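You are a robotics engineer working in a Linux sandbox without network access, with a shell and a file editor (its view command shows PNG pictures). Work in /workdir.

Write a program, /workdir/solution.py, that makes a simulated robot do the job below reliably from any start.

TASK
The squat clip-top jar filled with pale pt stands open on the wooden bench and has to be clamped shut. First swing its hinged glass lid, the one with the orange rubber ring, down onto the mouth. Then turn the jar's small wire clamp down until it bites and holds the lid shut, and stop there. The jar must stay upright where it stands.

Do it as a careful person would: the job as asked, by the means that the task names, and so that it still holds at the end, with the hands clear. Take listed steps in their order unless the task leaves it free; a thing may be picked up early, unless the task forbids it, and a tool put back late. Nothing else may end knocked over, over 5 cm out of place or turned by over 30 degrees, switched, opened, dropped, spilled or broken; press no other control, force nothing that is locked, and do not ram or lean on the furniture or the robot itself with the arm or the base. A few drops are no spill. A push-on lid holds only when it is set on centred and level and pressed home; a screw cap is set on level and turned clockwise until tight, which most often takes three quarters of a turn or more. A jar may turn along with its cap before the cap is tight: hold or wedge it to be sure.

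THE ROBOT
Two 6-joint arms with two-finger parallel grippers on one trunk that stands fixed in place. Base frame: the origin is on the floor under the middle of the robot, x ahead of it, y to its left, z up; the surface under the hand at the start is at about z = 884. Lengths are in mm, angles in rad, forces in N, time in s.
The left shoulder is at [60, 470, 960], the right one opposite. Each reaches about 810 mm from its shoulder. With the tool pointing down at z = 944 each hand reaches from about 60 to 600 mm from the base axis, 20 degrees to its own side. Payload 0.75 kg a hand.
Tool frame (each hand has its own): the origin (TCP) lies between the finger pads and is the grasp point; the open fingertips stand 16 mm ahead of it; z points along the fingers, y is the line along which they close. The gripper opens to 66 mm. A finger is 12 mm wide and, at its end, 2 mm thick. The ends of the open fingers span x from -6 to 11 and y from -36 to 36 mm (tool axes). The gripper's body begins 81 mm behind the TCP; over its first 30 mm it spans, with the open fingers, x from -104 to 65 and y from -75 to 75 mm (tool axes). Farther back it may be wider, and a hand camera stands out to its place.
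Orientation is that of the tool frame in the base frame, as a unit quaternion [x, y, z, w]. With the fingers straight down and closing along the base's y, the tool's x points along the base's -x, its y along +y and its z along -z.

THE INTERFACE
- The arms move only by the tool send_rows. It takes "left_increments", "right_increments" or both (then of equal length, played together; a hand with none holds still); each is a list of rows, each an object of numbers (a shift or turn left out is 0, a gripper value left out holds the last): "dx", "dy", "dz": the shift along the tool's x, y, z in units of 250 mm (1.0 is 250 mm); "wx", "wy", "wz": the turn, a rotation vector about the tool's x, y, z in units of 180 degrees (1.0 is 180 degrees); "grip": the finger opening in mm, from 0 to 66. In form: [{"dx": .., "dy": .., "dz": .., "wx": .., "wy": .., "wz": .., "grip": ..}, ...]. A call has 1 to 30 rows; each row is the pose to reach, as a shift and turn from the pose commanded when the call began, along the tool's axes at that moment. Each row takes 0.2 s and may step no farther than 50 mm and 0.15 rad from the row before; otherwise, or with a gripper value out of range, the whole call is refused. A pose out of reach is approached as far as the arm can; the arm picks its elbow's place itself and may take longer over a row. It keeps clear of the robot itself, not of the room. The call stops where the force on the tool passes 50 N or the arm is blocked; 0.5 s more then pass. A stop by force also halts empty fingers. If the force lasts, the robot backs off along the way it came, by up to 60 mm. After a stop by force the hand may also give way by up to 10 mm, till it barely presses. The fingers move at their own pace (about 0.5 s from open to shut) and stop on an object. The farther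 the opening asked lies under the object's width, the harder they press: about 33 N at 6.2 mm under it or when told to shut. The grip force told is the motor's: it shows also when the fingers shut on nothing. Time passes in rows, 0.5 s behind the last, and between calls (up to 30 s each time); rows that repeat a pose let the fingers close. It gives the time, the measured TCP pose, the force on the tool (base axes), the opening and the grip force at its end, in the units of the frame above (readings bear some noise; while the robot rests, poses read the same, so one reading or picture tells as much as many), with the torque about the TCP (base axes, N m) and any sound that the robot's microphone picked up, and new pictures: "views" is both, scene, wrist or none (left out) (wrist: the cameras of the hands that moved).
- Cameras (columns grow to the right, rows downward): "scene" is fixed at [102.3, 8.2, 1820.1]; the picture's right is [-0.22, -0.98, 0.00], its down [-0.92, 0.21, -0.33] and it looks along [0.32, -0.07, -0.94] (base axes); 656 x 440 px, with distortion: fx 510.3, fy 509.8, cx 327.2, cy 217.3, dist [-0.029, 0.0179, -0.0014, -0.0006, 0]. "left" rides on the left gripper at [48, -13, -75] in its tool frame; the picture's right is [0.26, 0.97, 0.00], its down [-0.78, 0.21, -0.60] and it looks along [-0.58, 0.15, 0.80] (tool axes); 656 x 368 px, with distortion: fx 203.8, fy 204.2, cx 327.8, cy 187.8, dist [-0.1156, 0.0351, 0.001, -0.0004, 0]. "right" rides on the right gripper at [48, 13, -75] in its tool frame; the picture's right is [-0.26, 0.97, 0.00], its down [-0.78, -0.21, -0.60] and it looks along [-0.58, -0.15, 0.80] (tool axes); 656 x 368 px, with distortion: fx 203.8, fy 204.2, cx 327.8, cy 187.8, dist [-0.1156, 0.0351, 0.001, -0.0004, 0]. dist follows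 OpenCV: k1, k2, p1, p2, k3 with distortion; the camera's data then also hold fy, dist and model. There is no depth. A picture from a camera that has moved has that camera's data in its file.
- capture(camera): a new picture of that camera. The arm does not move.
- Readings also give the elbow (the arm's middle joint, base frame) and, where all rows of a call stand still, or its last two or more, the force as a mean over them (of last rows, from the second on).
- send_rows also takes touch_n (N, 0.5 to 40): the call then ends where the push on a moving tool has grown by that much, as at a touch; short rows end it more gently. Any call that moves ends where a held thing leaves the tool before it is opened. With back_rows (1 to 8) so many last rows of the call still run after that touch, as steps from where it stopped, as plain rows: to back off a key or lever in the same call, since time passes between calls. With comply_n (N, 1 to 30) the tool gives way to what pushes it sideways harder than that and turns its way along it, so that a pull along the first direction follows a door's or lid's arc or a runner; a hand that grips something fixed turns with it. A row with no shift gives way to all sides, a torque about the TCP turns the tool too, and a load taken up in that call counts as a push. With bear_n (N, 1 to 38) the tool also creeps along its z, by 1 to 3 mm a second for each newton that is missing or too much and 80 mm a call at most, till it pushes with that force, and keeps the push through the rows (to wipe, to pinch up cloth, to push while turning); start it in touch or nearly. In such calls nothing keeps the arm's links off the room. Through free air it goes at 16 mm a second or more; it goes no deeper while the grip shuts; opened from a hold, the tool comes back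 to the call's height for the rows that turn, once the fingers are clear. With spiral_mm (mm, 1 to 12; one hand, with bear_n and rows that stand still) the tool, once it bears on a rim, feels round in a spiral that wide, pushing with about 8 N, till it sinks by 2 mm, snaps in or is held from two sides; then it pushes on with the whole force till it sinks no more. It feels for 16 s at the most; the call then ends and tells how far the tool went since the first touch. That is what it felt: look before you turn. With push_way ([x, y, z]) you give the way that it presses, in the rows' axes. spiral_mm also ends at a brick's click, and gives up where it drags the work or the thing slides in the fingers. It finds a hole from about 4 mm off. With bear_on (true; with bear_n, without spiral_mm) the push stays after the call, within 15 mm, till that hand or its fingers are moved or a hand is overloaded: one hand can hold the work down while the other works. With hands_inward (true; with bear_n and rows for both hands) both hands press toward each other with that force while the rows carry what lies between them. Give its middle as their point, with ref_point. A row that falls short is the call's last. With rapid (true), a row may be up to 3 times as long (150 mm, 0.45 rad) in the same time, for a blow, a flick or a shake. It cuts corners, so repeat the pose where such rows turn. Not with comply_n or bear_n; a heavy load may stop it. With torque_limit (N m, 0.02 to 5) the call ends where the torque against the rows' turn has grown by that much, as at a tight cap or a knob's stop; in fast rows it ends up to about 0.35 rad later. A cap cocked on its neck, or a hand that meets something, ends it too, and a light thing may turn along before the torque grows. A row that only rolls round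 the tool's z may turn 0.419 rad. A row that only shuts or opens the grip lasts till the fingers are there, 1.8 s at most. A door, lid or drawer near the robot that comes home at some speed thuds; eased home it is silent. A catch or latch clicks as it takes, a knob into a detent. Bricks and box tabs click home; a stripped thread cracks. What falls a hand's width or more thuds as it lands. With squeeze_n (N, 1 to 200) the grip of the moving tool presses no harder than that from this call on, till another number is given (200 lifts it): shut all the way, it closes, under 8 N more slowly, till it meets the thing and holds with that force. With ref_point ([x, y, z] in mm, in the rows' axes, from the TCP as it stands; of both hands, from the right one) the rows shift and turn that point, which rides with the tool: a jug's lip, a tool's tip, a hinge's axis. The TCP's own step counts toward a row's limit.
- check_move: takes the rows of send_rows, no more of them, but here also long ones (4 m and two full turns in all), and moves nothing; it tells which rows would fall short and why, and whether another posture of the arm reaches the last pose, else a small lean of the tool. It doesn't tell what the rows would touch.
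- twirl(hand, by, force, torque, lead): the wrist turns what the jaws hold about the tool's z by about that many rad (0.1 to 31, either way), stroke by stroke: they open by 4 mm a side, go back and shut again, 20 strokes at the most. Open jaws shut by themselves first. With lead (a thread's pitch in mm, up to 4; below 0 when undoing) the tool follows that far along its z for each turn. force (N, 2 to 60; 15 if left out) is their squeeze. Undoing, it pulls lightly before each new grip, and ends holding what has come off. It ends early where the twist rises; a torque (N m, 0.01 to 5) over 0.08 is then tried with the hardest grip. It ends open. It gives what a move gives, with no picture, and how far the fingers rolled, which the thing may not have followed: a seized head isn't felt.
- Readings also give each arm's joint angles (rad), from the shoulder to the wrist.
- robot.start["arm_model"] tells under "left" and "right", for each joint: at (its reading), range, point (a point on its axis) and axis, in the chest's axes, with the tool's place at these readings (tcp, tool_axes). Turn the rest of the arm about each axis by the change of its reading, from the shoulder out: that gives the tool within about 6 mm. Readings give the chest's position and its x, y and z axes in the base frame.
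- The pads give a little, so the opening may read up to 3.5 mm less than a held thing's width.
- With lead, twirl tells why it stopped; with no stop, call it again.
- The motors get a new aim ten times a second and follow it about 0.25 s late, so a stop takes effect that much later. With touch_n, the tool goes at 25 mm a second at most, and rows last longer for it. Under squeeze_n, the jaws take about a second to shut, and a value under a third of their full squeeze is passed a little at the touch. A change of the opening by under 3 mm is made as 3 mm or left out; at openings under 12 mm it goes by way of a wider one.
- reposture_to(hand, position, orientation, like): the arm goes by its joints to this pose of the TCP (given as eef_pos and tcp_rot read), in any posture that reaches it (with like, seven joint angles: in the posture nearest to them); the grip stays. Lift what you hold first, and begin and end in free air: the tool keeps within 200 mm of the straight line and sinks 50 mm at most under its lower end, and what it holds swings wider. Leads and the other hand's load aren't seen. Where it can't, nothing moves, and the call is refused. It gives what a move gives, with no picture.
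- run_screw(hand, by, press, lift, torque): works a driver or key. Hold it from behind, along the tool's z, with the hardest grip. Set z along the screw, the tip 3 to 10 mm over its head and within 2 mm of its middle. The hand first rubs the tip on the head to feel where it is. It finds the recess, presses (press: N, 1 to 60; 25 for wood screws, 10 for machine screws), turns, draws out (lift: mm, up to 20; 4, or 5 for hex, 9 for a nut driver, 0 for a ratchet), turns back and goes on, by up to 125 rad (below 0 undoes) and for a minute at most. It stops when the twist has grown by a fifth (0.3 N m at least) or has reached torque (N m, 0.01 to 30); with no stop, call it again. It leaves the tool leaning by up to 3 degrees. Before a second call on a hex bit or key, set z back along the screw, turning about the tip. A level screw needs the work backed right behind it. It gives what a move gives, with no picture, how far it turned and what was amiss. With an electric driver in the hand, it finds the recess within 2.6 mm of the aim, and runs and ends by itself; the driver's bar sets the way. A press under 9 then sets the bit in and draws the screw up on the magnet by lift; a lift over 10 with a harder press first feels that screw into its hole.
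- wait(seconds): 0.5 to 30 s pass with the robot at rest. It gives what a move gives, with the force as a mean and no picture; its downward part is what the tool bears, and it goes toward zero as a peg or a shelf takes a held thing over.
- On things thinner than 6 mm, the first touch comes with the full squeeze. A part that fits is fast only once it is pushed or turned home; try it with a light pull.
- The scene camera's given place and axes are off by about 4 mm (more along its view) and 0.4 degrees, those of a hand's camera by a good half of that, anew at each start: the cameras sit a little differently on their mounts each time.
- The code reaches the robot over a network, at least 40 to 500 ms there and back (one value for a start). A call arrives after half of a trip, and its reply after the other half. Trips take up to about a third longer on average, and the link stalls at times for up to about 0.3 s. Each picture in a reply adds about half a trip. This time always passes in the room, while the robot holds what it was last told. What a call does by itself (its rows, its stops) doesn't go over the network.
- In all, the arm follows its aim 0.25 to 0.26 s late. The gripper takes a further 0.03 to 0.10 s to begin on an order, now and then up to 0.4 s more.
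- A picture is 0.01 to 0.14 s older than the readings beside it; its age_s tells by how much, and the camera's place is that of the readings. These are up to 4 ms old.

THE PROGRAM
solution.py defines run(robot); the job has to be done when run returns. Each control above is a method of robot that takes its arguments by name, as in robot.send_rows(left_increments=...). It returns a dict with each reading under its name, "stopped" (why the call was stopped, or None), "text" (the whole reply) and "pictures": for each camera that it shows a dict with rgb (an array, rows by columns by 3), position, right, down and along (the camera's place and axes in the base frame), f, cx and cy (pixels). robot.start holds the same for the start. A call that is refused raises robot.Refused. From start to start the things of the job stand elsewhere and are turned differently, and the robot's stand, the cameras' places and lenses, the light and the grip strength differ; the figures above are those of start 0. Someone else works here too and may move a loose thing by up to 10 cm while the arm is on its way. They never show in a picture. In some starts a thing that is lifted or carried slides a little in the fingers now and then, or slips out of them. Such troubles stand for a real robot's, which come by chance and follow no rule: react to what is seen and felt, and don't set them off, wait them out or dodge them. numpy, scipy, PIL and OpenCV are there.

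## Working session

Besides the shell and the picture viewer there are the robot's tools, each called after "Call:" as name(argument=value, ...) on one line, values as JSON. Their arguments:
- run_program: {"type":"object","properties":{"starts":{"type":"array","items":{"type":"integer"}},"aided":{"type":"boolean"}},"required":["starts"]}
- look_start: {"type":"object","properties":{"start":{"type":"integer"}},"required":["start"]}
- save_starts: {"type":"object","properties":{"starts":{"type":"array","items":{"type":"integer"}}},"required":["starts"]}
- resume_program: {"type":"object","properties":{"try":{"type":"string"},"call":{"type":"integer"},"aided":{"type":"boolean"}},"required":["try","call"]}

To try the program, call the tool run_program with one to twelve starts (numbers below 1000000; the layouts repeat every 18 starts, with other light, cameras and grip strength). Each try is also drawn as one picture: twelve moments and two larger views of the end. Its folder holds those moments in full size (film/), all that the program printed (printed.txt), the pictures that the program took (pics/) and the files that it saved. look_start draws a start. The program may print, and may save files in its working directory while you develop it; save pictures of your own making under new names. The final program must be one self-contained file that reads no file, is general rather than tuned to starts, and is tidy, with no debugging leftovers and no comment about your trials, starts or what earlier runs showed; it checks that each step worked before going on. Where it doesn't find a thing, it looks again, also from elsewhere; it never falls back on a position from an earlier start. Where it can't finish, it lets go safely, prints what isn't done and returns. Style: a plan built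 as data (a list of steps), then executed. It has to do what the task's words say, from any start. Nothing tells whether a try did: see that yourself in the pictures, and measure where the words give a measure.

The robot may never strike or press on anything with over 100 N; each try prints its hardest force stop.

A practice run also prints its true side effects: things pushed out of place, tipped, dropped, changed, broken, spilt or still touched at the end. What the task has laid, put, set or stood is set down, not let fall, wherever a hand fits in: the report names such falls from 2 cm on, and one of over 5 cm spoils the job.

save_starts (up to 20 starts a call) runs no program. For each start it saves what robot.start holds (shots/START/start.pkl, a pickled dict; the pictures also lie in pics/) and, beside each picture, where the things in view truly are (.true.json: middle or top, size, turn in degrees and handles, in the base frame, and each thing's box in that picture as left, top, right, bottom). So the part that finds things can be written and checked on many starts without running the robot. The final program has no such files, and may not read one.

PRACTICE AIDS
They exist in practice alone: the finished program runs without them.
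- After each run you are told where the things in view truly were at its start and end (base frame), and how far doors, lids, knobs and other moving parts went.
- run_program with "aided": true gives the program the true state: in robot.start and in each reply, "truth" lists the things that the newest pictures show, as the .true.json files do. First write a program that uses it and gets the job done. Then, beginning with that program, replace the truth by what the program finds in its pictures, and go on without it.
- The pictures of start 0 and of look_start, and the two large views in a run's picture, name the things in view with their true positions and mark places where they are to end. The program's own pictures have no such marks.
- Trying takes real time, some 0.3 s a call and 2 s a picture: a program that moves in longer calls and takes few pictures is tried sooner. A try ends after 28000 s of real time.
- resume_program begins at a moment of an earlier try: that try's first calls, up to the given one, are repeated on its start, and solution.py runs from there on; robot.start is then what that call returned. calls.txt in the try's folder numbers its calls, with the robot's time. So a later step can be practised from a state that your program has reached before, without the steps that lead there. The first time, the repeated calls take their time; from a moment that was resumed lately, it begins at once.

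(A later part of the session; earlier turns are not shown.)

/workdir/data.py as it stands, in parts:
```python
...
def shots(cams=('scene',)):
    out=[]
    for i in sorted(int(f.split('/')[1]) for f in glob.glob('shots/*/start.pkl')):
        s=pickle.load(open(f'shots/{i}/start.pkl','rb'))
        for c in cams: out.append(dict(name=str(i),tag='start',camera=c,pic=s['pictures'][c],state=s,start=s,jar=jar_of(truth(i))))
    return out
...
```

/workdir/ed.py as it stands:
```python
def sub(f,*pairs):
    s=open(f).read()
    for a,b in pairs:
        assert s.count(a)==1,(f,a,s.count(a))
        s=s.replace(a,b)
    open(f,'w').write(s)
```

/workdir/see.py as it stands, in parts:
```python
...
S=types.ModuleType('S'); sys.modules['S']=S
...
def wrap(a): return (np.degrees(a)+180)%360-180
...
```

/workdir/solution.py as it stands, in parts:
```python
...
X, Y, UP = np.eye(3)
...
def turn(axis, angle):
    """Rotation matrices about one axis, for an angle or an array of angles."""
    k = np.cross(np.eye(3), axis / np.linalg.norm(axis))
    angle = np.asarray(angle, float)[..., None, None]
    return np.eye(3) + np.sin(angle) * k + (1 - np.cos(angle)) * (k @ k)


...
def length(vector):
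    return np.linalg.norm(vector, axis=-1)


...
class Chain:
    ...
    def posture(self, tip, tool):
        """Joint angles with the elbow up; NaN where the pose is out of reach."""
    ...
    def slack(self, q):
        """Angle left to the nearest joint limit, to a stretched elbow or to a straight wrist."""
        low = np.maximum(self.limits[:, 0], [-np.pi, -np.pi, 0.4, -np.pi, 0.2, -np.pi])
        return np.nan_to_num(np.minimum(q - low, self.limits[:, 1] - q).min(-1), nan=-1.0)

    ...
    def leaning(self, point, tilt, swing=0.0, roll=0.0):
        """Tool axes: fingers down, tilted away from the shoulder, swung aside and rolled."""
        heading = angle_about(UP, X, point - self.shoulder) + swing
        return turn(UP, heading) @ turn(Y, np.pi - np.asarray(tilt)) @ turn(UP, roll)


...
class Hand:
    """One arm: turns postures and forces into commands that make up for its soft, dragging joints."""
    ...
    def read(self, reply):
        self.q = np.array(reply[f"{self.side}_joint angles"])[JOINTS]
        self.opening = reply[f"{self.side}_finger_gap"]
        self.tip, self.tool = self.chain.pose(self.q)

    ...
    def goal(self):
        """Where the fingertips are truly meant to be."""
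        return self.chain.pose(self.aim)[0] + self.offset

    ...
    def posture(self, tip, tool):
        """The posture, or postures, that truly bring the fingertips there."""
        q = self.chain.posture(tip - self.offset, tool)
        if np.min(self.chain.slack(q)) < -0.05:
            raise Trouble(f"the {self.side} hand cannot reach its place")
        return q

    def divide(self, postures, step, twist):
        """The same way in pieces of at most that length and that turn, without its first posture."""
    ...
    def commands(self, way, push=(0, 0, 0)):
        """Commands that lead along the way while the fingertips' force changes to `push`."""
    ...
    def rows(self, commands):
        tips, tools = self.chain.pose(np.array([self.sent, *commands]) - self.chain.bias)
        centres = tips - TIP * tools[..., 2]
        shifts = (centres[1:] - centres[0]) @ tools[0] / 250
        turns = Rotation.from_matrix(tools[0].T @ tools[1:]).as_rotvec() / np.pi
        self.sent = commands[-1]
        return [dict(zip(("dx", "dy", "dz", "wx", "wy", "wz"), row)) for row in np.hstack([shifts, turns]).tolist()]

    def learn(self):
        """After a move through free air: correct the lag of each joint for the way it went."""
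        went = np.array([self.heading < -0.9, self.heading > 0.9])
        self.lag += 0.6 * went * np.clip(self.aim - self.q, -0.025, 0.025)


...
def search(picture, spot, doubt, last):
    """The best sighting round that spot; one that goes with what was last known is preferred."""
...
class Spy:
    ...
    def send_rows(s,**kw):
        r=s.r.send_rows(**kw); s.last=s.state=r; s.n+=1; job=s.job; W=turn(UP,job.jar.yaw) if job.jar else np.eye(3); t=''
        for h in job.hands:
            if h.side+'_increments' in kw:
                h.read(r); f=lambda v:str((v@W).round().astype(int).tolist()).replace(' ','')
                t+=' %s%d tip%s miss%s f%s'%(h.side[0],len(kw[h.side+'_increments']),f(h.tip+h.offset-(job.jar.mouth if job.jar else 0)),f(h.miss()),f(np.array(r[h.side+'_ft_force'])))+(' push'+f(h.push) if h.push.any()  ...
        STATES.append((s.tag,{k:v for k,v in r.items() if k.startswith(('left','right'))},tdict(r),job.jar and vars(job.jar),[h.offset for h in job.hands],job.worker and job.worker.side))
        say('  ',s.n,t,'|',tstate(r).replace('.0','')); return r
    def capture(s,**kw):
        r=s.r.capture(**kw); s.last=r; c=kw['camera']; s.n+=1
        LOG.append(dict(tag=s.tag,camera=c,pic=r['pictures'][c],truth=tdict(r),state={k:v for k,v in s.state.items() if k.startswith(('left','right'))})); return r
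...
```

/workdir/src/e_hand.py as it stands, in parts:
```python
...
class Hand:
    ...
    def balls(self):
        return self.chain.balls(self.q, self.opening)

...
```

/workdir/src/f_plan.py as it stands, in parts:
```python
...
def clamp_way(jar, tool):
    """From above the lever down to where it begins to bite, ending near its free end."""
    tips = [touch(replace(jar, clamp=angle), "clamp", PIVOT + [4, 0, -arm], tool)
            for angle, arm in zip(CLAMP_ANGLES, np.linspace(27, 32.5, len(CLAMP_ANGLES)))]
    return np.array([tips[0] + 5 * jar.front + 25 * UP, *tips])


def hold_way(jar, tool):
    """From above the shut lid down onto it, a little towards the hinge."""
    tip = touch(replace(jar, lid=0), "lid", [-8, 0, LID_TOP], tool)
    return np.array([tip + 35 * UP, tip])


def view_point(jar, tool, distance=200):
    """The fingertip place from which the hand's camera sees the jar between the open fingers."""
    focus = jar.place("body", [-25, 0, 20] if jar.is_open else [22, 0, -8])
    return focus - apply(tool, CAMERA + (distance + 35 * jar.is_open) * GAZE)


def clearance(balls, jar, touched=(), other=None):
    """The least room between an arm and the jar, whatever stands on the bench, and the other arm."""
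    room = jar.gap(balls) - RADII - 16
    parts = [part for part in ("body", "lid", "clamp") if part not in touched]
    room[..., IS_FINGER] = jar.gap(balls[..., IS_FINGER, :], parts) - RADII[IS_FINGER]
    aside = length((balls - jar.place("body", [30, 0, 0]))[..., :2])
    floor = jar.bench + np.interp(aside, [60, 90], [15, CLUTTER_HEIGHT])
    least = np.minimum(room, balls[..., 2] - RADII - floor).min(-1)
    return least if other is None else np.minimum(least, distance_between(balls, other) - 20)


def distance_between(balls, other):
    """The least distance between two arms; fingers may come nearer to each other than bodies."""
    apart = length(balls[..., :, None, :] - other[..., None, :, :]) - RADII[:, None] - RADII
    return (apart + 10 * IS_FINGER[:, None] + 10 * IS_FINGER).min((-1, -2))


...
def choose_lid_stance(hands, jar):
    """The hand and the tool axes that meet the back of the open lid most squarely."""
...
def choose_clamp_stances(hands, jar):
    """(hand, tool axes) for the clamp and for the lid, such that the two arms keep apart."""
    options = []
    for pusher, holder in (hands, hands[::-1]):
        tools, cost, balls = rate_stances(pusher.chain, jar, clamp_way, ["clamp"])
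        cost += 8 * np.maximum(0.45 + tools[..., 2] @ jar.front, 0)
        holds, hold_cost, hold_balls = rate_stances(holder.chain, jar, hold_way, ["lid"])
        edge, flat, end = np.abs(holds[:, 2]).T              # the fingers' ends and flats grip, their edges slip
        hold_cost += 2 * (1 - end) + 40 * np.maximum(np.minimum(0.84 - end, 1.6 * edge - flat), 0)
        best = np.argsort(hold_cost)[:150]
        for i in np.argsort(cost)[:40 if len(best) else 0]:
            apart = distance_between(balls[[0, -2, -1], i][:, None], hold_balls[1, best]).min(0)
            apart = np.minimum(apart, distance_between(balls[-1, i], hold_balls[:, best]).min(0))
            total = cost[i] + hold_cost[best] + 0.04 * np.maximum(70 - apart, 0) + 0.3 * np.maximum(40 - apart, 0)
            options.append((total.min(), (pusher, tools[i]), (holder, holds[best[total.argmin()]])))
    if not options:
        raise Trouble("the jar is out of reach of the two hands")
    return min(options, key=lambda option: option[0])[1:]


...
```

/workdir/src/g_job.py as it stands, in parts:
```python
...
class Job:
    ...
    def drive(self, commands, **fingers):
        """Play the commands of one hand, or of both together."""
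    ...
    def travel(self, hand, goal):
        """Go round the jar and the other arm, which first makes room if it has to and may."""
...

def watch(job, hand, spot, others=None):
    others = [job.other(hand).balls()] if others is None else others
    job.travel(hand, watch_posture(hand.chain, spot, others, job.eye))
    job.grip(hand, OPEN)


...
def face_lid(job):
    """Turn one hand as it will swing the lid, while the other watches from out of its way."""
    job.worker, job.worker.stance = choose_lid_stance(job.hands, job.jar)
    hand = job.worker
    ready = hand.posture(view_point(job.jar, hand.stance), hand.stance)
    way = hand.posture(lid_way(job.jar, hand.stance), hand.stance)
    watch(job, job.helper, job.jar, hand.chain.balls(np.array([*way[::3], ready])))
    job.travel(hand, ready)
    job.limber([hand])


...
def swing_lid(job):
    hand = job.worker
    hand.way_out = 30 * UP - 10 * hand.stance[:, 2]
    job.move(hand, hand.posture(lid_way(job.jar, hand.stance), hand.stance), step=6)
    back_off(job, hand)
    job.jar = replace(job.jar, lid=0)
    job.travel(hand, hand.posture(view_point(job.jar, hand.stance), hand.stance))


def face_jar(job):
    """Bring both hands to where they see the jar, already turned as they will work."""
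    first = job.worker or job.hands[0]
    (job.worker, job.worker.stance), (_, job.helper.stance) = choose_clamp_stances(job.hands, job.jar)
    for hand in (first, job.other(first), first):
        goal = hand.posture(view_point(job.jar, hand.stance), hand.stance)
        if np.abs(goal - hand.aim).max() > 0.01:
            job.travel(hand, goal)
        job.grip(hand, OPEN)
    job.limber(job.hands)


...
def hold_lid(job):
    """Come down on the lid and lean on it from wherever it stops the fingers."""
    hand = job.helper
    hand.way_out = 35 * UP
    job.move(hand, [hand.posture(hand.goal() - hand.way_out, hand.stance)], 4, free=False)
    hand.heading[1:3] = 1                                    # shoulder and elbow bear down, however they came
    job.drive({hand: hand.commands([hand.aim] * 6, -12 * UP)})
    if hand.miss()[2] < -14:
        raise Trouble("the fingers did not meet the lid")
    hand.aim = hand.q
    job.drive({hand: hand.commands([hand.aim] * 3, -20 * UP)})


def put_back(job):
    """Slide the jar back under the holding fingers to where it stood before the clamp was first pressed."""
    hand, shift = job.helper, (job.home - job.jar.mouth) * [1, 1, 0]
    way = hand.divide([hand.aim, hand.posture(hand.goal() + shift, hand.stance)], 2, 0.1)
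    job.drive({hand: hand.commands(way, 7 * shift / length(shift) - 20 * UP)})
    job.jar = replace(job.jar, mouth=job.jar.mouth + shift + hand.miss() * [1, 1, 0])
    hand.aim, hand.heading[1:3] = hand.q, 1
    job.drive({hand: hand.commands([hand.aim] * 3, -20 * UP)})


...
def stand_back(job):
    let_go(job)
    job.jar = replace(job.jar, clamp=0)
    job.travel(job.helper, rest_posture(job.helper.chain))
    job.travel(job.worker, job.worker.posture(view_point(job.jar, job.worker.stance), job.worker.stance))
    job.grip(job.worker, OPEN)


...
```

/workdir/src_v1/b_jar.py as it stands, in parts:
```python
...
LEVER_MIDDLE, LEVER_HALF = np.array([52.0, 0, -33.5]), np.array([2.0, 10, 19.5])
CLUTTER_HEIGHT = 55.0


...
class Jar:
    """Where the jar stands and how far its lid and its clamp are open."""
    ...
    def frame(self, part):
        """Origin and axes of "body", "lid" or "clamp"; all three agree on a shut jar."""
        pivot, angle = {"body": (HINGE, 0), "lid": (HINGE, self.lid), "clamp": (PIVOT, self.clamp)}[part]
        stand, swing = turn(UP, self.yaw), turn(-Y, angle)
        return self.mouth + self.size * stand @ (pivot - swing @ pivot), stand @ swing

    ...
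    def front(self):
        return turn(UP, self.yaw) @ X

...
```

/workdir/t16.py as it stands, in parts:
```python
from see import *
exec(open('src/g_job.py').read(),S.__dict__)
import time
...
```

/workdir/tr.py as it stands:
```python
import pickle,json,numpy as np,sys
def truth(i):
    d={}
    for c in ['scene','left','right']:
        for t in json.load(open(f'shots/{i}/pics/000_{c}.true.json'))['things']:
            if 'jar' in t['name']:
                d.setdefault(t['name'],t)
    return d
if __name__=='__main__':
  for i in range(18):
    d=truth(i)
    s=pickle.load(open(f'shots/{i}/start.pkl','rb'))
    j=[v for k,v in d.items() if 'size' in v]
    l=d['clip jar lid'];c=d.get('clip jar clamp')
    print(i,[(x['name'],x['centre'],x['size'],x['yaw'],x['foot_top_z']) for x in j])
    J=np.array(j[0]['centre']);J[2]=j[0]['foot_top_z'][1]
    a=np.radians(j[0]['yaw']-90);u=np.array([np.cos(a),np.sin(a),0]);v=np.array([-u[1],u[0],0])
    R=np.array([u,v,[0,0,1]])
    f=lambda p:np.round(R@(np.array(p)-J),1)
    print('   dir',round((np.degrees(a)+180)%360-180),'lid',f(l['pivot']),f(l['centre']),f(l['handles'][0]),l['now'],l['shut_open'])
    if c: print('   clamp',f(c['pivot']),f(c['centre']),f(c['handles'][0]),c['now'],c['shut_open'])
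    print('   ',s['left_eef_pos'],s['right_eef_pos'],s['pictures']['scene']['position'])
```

View /workdir/pics/v.png

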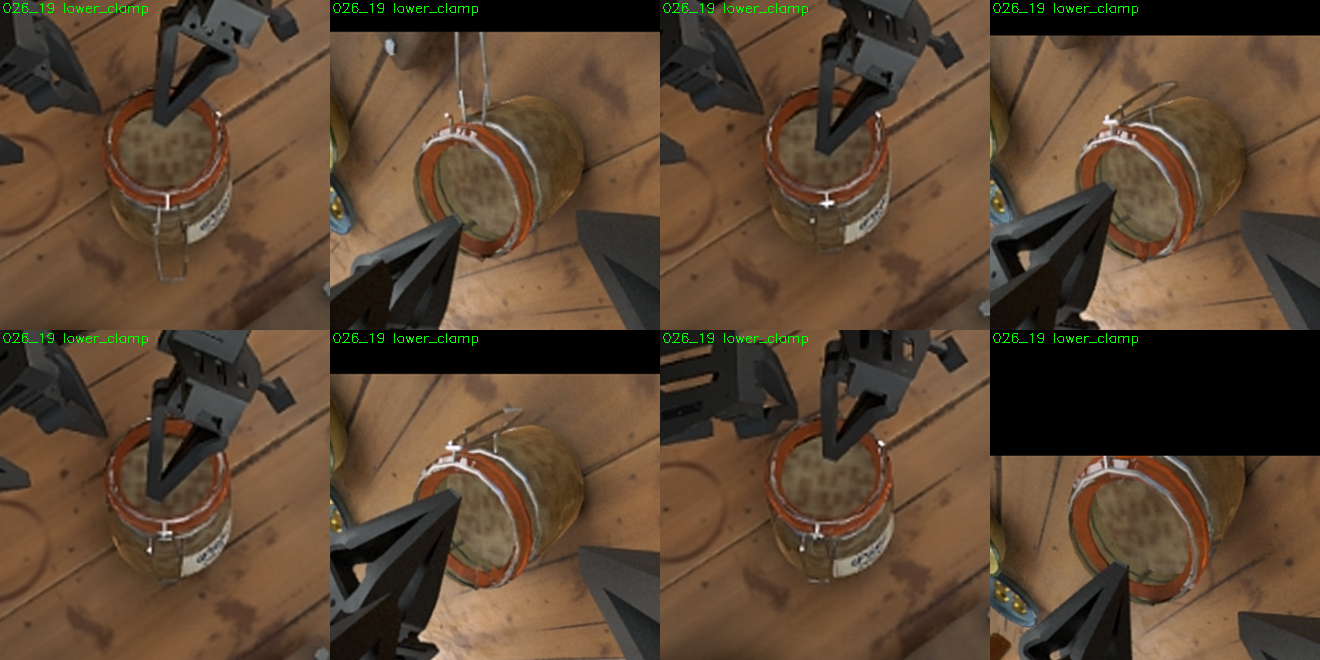

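```bash
cd /workdir && cat > exp.py <<'EOF'


def run(robot):
    h=Hand(robot.start,'left'); h.chain.bias=np.radians([-2.6,-.6,-.4,6.5,-.6,.3]); h.read(robot.start); h.offset=np.array([-5,0,-5.])
    def go(c):
        for i in range(0,len(c),30): r=robot.send_rows(left_increments=h.rows(c[i:i+30])); h.read(r)
    def where():
        r=robot.capture(camera='scene'); return np.array([t for t in r['truth'] if t['name']=='clip jar lid'][0]['centre'])
    A=np.radians(list(itertools.product(range(30,71,2),range(-40,41,5),range(-130,-20,5))))
    p=where(); tools=h.chain.leaning(p,*A.T); sgn=1; front=turn(UP,np.radians(-24))@X
    for want in [(0,.85,.53),(.2,.8,.56),(.33,.76,.56),(.45,.76,.47),(0,.72,.69),(0,.64,.77),(.2,.69,.69),(.4,.5,.77),(.35,.7,.62)]:
        top=p+[0,0,12]-8*front
        q=h.chain.posture(top-h.offset,tools); c=length(np.abs(tools[:,2])-want)+10*np.maximum(.1-h.chain.slack(q),0)+.02*np.abs(A[:,1]); st=tools[c.argmin()]
        go(h.commands(h.divide([h.aim,h.posture(top+30*UP,st)],10,.08))); h.learn()
        go(h.commands(h.divide([h.aim,h.posture(top,st)],4,.1))); h.heading[1:3]=1
        go(h.commands([h.aim]*6,-12*UP)); h.aim=h.q; go(h.commands([h.aim]*3,-20*UP)); p0=where(); t0=h.tip
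        sgn=1 if (p0-[506,-40,0])@front<-5 else -1
        go(h.commands(h.divide([h.aim,h.posture(h.goal()+sgn*16*front,st)],2,.1),7*sgn*front-20*UP)); p=where()
        print(np.abs(h.tool[2]).round(2),'tip %.0f jar %.0f'%((h.tip-t0)@front,(p-p0)@front))
        go(h.commands([h.aim]*4)); go(h.commands(h.divide([h.aim,h.posture(h.goal()+30*UP,st)],5,.1)))
EOF
cat src/[a-f]_*.py exp.py > solution.py; grep -n -B3 "^hold_lid" runs/026_start19/log.txt | head -3 | cut -c1-60;  awk '/^reach_over_lid/,/^hold_lid/' runs/026_start19/log.txt | head -5 | cut -c1-80
```

```text
67-   see scene 0.62 0.73 0.47 0.47 0.62 [512. -42. 962.] ya
68-   see right 0.60 0.72 0.23 0.65 0.56 [513. -43. 961.] ya
69-   cal right [ 0.2  0.6 -1.1 -1.6  0.2  2.9] [-2.  1.  3.
reach_over_lid
   41  l4 tip[-45,45,60] miss[0,1,-1] f[-11,4,0] | lid -0 clamp 79.9 jar [506, -
   route left -8.7 1
   42  l5 tip[-1,-3,55] miss[1,2,-1] f[-24,11,-5] | lid -0 clamp 79.9 jar [506, 
   see scene 0.62 0.73 0.47 0.47 0.62 [512. -42. 962.] yaw 66 lid 1 clamp 81 siz
```

Call:
resume_program(try="026_start19", call=42, aided=true)

```text
start 19: the program ran to its end; ended at 255 s after 83 calls; force stops 0; side effects: none; picture: runs/027_start19/film.png
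truly, at the start (base frame, mm): clip jar lid middle [429.0, -6.0, 995.0], turned to 125.0 degrees (shut 0.0, open 125.0); clip jar clamp middle [569.0, -69.0, 940.0], turned to 80.0 degrees (shut 0.0, open 80.0); tomato middle [415.0, -315.0, 898.0], turned -121.0 degrees; pork pate clip jar middle [506.0, -40.0, 913.0], turned 66.0 degrees; juice bottle middle [568.0, 600.0, 983.0], turned -157.0 degrees; tomato middle [480.0, -292.0, 899.0], turned -91.0 degrees; tomato middle [428.0, -388.0, 898.0], turned 10.0 degrees; crown cap middle [565.0, 346.0, 878.0], turned -173.0 degrees; tomato middle [493.0, -360.0, 899.0], turned 176.0 degrees; crown capper ram middle [715.0, 466.0, 1200.0], slid to -0.0 (shut 0.0, open 42.0); crown cap middle [569.0, 309.0, 878.0], turned -173.0 degrees; tomato middle [545.0, -314.0, 900.0], turned 17.0 degrees; crown cap dish middle [585.0, 330.0, 880.0], turned -173.0 degrees; crown cap middle [601.0, 350.0, 878.0], turned -173.0 degrees; crown cap middle [606.0, 313.0, 878.0], turned -173.0 degrees; tomato middle [422.0, -458.0, 900.0], turned -169.0 degrees
truly, at the end (base frame, mm): clip jar lid middle [504.0, -49.0, 964.0], turned to -0.0 degrees (shut 0.0, open 125.0); clip jar clamp middle [568.0, -77.0, 940.0], turned to 79.6 degrees (shut 0.0, open 80.0); pork pate clip jar middle [504.0, -49.0, 913.0], turned 66.0 degrees; kernel bowl middle [645.0, -177.0, 894.0], turned -173.0 degrees; tomato middle [480.0, -292.0, 899.0], turned -91.0 degrees; tomato middle [545.0, -314.0, 900.0], turned 17.0 degrees; tomato middle [415.0, -315.0, 898.0], turned -121.0 degrees; tomato middle [493.0, -360.0, 899.0], turned 176.0 degrees; tomato middle [428.0, -388.0, 898.0], turned 10.0 degrees; stoned cherry dish middle [660.0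, 208.0, 889.0], turned -173.0 degrees; tomato middle [484.0, -428.0, 900.0], turned -51.0 degrees; tomato tray middle [488.0, -427.0, 896.0], turned -83.0 degrees; tomato middle [422.0, -458.0, 900.0], turned -169.0 degrees; cherry stoner plunger middle [744.0, 218.0, 1126.0], slid to -0.0 (shut 0.0, open 58.0); crown cap middle [569.0, 309.0, 878.0], turned -173.0 degrees; crown cap middle [606.0, 313.0, 878.0], turned -173.0 degrees
truly, parts that move: clip jar lid turns from 0 (shut) to 125 (open) degrees: 125 at the start, -0 to 125 on the way, -0 at the end; clip jar clamp turns from 0 (shut) to 80 (open) degrees: 80 at the start, 79.6 to 80 on the way, 79.6 at the end; crown capper ram slides from 0 (shut) to 42 (open) mm: -0 at the start, -0 to -0 on the way, -0 at the end; cherry stoner plunger slides from 0 (shut) to 58 (open) mm: -0 at the start, -0 to -0 on the way, -0 at the end; walnut cracker lever turns from 0 (shut) to 77 (open) degrees: -0 at the start, -0 to -0 on the way, -0 at the end; tomato mill crank turns from 0 (shut) to 360 (open) degrees: -0 at the start, -0 to -0 on the way, -0 at the end
[0.   0.85 0.53] tip -16 jar -17
[0.21 0.81 0.55] tip 17 jar 16
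[0.35 0.75 0.56] tip -17 jar -17
[0.43 0.78 0.46] tip 17 jar 17
[0.   0.72 0.7 ] tip -19 jar -2
[0.   0.65 0.76] tip -16 jar -17
[0.19 0.7  0.69] tip 16 jar 16
[0.41 0.49 0.77] tip -18 jar -17
[0.33 0.72 0.61] tip 17 jar 16
```

```bash
cd /workdir && python3 - <<'EOF'
from ed import sub
sub('src/b_jar.py',("CLUTTER_HEIGHT = 55.0\n",""))
sub('src/f_plan.py',
("    floor = jar.bench + np.interp(aside, [60, 90], [15, CLUTTER_HEIGHT])\n","    floor = jar.bench + np.interp(aside, [60, 90, 150], [15, 55, 70])   # room for trays and bowls\n"),
('''        edge, flat, end = np.abs(holds[:, 2]).T              # the fingers' ends and flats grip, their edges slip
        hold_cost += 2 * (1 - end) + 40 * np.maximum(np.minimum(0.84 - end, 1.6 * edge - flat), 0)
''','''        _, flat, end = np.abs(holds[:, 2]).T                 # the fingers' ends and flats grip, their edges slip
        hold_cost += 2 * (1 - end) + 40 * np.maximum(0.83 - np.maximum(flat, end), 0)
'''))
sub('src/g_job.py',
('''    job.jar = replace(job.jar, lid=0)
    job.travel(hand, hand.posture(view_point(job.jar, hand.stance), hand.stance))
''','''    ready, job.jar = view_posture(hand, job.jar), replace(job.jar, lid=0)
    job.travel(hand, ready)
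'''),
("    ready = hand.posture(view_point(job.jar, hand.stance), hand.stance)\n","    ready = view_posture(hand, job.jar)\n"),
("        goal = hand.posture(view_point(job.jar, hand.stance), hand.stance)\n","        goal = view_posture(hand, job.jar)\n"),
("job.worker.posture(view_point(job.jar, job.worker.stance), job.worker.stance)","view_posture(job.worker, job.jar)"),
('''def watch(job''','''def view_posture(hand, jar):
    return hand.posture(view_point(jar, hand.stance), hand.stance)


def watch(job'''),
('''    way = hand.divide([hand.aim, hand.posture(hand.goal() + shift''','''    shift *= min(1, 30 / length(shift))                      # the fingers stay on the lid even if they slip
    way = hand.divide([hand.aim, hand.posture(hand.goal() + shift'''),
('''    job.drive({hand: hand.commands([hand.aim] * 3, -20 * UP)})


def lower_clamp''','''    job.drive({hand: hand.commands([hand.aim] * 3, -20 * UP)})
    job.travel(job.worker, view_posture(job.worker, job.jar))


def lower_clamp'''))
EOF
cat > t18.py <<'EOF'
from see import *
from dataclasses import replace
from multiprocessing import Pool
np.set_printoptions(precision=2,suppress=True,linewidth=200,formatter={'float':lambda x:'%.2f'%x})
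E=shots()
def low(h,j,way,t):
    b=h.chain.balls(h.chain.posture(np.vstack([way(j,t),S.view_point(j,t)]),t)); z=b[...,2]-S.RADII-j.bench
    return z[S.length((b-j.mouth)[...,:2])>120].min(), h.chain.slack(h.chain.posture(way(j,t),t)).min(), (b[...,0]+S.RADII).max()
def one(i):
    e=E[i]; H=[S.Hand(e['start'],k) for k in S.SIDES]; j0=S.Jar(**e['jar']); j=replace(j0,lid=0)
    w,l=S.choose_lid_stance(H,j0); (p,a),(h,b)=S.choose_clamp_stances(H,j)
    qa=p.chain.posture(S.clamp_way(j,a)[-1],a); qb=h.chain.posture(S.hold_way(j,b)[-1],b)
    return '%s %d,%d y%d'%(e['name'],*j.mouth[:2],wrap(j.yaw))+' L%s %.2f'%(w.side[0],-l[:,2]@j0.frame('lid')[1][:,2])+' %d %.2f %d'%low(w,j0,S.lid_way,l)+' P%s%s'%(p.side[0],np.abs(j.front@a))+' %d %.2f %d'%low(p,j,S.clamp_way,a)+' H%s'%np.abs(b[2])+' %d %.2f %d'%low(h,j,S.hold_way,b)+' ap %d'%S.distance_between(p.chain.balls(qa),h.chain.balls(qb))
for t in Pool().map(one,range(len(E))): print(t.replace('0.','.'))
EOF
export OMP_NUM_THREADS=1 OPENBLAS_NUM_THREADS=1; python3 t18.py
```

```text
0 416,-78 y126 Lr -.15 99 .35 550 Pl[.14 .86 .49] 82 .57 468 H[.45 .26 .86] 213 .78 501 ap 65
1 506,-40 y-24 Ll .11 78 .32 568 Pr[.99 .11 .09] 65 .33 635 H[.00 .86 .52] 88 .50 619 ap 70
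2 434,-44 y14 Ll -.19 98 .39 469 Pl[.91 .42 .07] 71 .32 562 H[.26 .45 .86] 214 .72 531 ap 40
3 450,-10 y97 Lr -.21 97 .62 532 Pl[.66 .57 .49] 82 .55 505 H[.45 .26 .86] 213 .50 532 ap 77
4 440,-5 y42 Ll -.07 92 .54 456 Pl[.86 .19 .47] 70 .46 576 H[.26 .45 .86] 214 .56 498 ap 78
5 408,-210 y150 Lr -.15 84 .54 580 Pl[.80 .30 .52] 70 .19 391 H[.41 .00 .91] 230 .90 489 ap 55
6 497,-35 y138 Lr -.07 92 .52 665 Pl[.80 .31 .51] 80 .55 520 H[.45 .26 .86] 213 .33 583 ap 41
7 451,17 y-35 Lr .09 78 .47 468 Pr[.14 .95 .28] 68 .48 597 H[.45 .26 .86] 213 .70 515 ap 58
8 564,86 y28 Ll -.23 96 .41 618 Pl[.99 .08 .06] 65 .07 682 H[.00 .86 .52] 88 .15 587 ap 68
9 378,96 y21 Lr .11 74 .39 457 Pl[.71 .56 .43] 80 .56 559 H[.00 .86 .52] 88 .50 379 ap 64
10 406,15 y-37 Lr -.05 92 .52 422 Pr[.88 .16 .45] 70 .54 551 H[.26 .45 .86] 214 .73 446 ap 73
11 427,-4 y145 Lr -.07 92 .52 616 Pl[.14 .86 .49] 82 .44 416 H[.45 .26 .86] 213 .34 515 ap 65
12 409,-159 y4 Lr .14 74 .47 459 Pr[.96 .18 .19] 82 .30 582 H[.00 .86 .52] 115 .32 451 ap 60
13 486,-34 y-92 Ll -.02 85 .27 502 Pr[.44 .77 .46] 80 .53 557 H[.00 .86 .52] 88 .50 592 ap 82
14 444,85 y-155 Ll -.11 85 .47 636 Pr[.78 .33 .53] 70 .38 467 H[.52 .00 .86] 214 .81 516 ap 45
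15 442,3 y165 Lr -.16 84 .40 654 Pl[.86 .30 .42] 82 .42 470 H[.45 .26 .86] 150 .43 518 ap 45
16 416,-57 y42 Ll .05 84 .43 432 Pl[.83 .25 .49] 70 .29 558 H[.26 .45 .86] 214 .64 455 ap 73
17 536,26 y67 Lr .15 74 .28 549 Pl[.88 .26 .40] 82 .38 615 H[.00 .86 .52] 88 .52 631 ap 81
18 415,-78 y126 Lr -.15 99 .34 549 Pl[.14 .86 .49] 82 .57 468 H[.45 .26 .86] 213 .78 501 ap 65
19 506,-40 y-24 Ll .11 78 .32 568 Pr[.99 .11 .09] 65 .33 635 H[.00 .86 .52] 88 .50 619 ap 70
20 434,-44 y14 Ll -.19 99 .39 469 Pl[.91 .40 .10] 57 .32 574 H[.26 .45 .86] 214 .72 471 ap 46
21 450,-10 y97 Lr -.21 96 .62 532 Pl[.66 .57 .49] 82 .55 505 H[.45 .26 .86] 213 .50 532 ap 77
22 440,-5 y42 Ll -.07 92 .54 456 Pl[.86 .19 .47] 70 .46 576 H[.26 .45 .86] 214 .55 498 ap 78
23 408,-210 y150 Lr -.15 84 .54 580 Pl[.80 .30 .52] 70 .19 391 H[.41 .00 .91] 230 .90 489 ap 55
24 497,-35 y138 Lr -.07 92 .52 665 Pl[.80 .31 .51] 80 .55 519 H[.45 .26 .86] 213 .33 583 ap 41
25 451,17 y-35 Lr .09 78 .48 468 Pr[.14 .95 .28] 68 .48 597 H[.45 .26 .86] 213 .70 515 ap 58
26 563,85 y28 Ll -.23 96 .41 618 Pl[.99 .08 .06] 65 .07 683 H[.00 .86 .52] 88 .15 622 ap 67
27 378,96 y21 Lr .11 73 .39 457 Pl[.71 .56 .43] 80 .56 559 H[.00 .86 .52] 88 .50 379 ap 64
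28 406,15 y-37 Lr -.05 93 .52 422 Pr[.88 .16 .45] 70 .54 551 H[.26 .45 .86] 214 .73 446 ap 73
29 427,-4 y145 Lr -.07 92 .52 616 Pl[.14 .86 .49] 82 .44 416 H[.45 .26 .86] 213 .34 515 ap 65
30 409,-159 y4 Lr .14 74 .47 459 Pr[.96 .18 .19] 82 .30 582 H[.00 .86 .52] 115 .32 450 ap 60
31 486,-34 y-92 Ll .06 73 .37 503 Pr[.44 .77 .46] 80 .53 557 H[.00 .86 .52] 88 .50 592 ap 82
32 444,85 y-155 Ll -.11 85 .47 636 Pr[.78 .33 .53] 70 .38 467 H[.52 .00 .86] 214 .81 516 ap 45
33 442,3 y165 Lr -.16 84 .40 654 Pl[.86 .30 .42] 82 .42 470 H[.45 .26 .86] 150 .44 518 ap 45
34 416,-57 y42 Ll .05 84 .43 432 Pl[.83 .25 .49] 70 .29 558 H[.26 .45 .86] 214 .64 455 ap 73
35 536,26 y67 Lr .15 74 .29 549 Pl[.88 .26 .40] 82 .38 615 H[.00 .86 .52] 88 .52 631 ap 80
50001 442,3 y165 Lr -.16 84 .40 654 Pl[.86 .30 .42] 82 .42 470 H[.45 .26 .86] 149 .44 518 ap 45
777777 442,3 y165 Lr -.16 84 .40 654 Pl[.86 .30 .42] 82 .42 470 H[.45 .26 .86] 150 .44 518 ap 45
```

```bash
cd /workdir && cat > sm.py <<'EOF'
import sys,glob,pickle,re,numpy as np
for f in sorted(glob.glob(f'runs/{sys.argv[1]}*/log.txt'),key=lambda f:int(f.split('start')[1].split('/')[0])):
    step='';out=[];j0=None;last=None;sc={};click='';tot={};lack=0;lastpress=''
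    for l in open(f):
        if l[0].isalpha():
            if step in('swing_lid','lower_clamp') and last is not None: out.append('%s d%.0f/%.0f°'%(step[:3],np.hypot(*(last-j0)[:2]),(last-j0)[2])+(' c'+cl if step[0]=='l' else ''))
            step=l.strip()
            if step=='find_jar' and out: out.append('|RETRY|')
        m=re.search(r'clamp (\S+) jar \[(\S+), (\S+), \S+ yaw (\S+) tilt (\S+)',l)
        if m: last=np.array([float(x) for x in m.groups()[1:4]]); cl=m[1]; j0=last if j0 is None else j0
        m=re.search(r'see (\w+) (\S+)',l)
        if m: sc.setdefault(m[1][0],[]).append(m[2].replace('0.',''))
        m=re.search(r'cal (\w).*total \[(.*)\]',l)
        if m: tot[m[1]]=max(tot.get(m[1],0),round(np.linalg.norm([float(x) for x in m[2].split()])))
        m=re.search(r'route \w+ (\S+)',l)
        if m: lack=max(lack,float(m[1]))
        if 'click' in l: out.append('click@%s %s'%(step[:3],[p for p in re.findall(r'push\[(-\d+),0,0\]',l)]))
    print(f.split('start')[1].split('/')[0],*out,'end d%.0f/%.0f°'%(np.hypot(*(last-j0)[:2]),(last-j0)[2]) if j0 is not None else '','off',*tot.values(),'lack %.0f'%lack,'| s min',min(sc['s']),*[k+':'+','.join(v) for k,v in sc.items() if k!='s'])
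EOF
python3 sm.py 026; cat src/[a-g]_*.py dbg.py > solution.py; export OMP_NUM_THREADS=1 OPENBLAS_NUM_THREADS=1; python3 mock.py 0 8 | cut -c1-60
```

```text
18 swi d1/0° low d2/0° c6.3 click@pre ['-13'] end d2/0° off 12 13 lack 0 | s min 49 l:76,78,78,62,72,71,68 r:82,73,66
19 swi d0/0° low d1/0° c15.1 |RETRY| low d14/-1° c6.7 |RETRY| low d28/-5° c6.7 |RETRY| low d3/-12° c6.7 click@pre ['-19'] end d4/-13° off 33 18 lack 1 | s min 51 l:85,81,66,62,59,59,59,59,58,59,61,63,56,61,55 r:84,84,84,63,60,60,56,49,63,64,60,55,61,62,59,45,54,56,44
20 swi d0/0° low d1/0° c6.5 click@pre ['-31'] end d1/0° off 12 7 lack 1 | s min 57 l:72,74,74,60,67,68,67 r:83,61,70
21 swi d0/0° low d0/0° c6.7 click@pre ['-25'] end d1/0° off 11 31 lack 0 | s min 39 l:83,73,74,60,74,73,70 r:66,82,58
22 swi d0/0° low d0/0° c5.6 click@pre ['-5'] end d0/0° off 10 9 lack 0 | s min 50 l:70,64,64,63,62 r:84,84,84,59,67
24 swi d0/0° low d3/0° c5.4 click@pre ['-25'] end d5/1° off 9 16 lack 0 | s min 19 l:70,75,74,45,66,66,60 r:73,55,63
Done: the lid is shut and the clamp has clicked home.
0 43 119 4.4 ['l-54.8', 'r-107.5', 'l-130.8', 'r-39.8', 'r-1
Done: the lid is shut and the clamp has clicked home.
8 44 125 2.7 ['l-4.7', 'r-88.8', 'r-95.6', 'l-36.2', 'l-1.5'
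```

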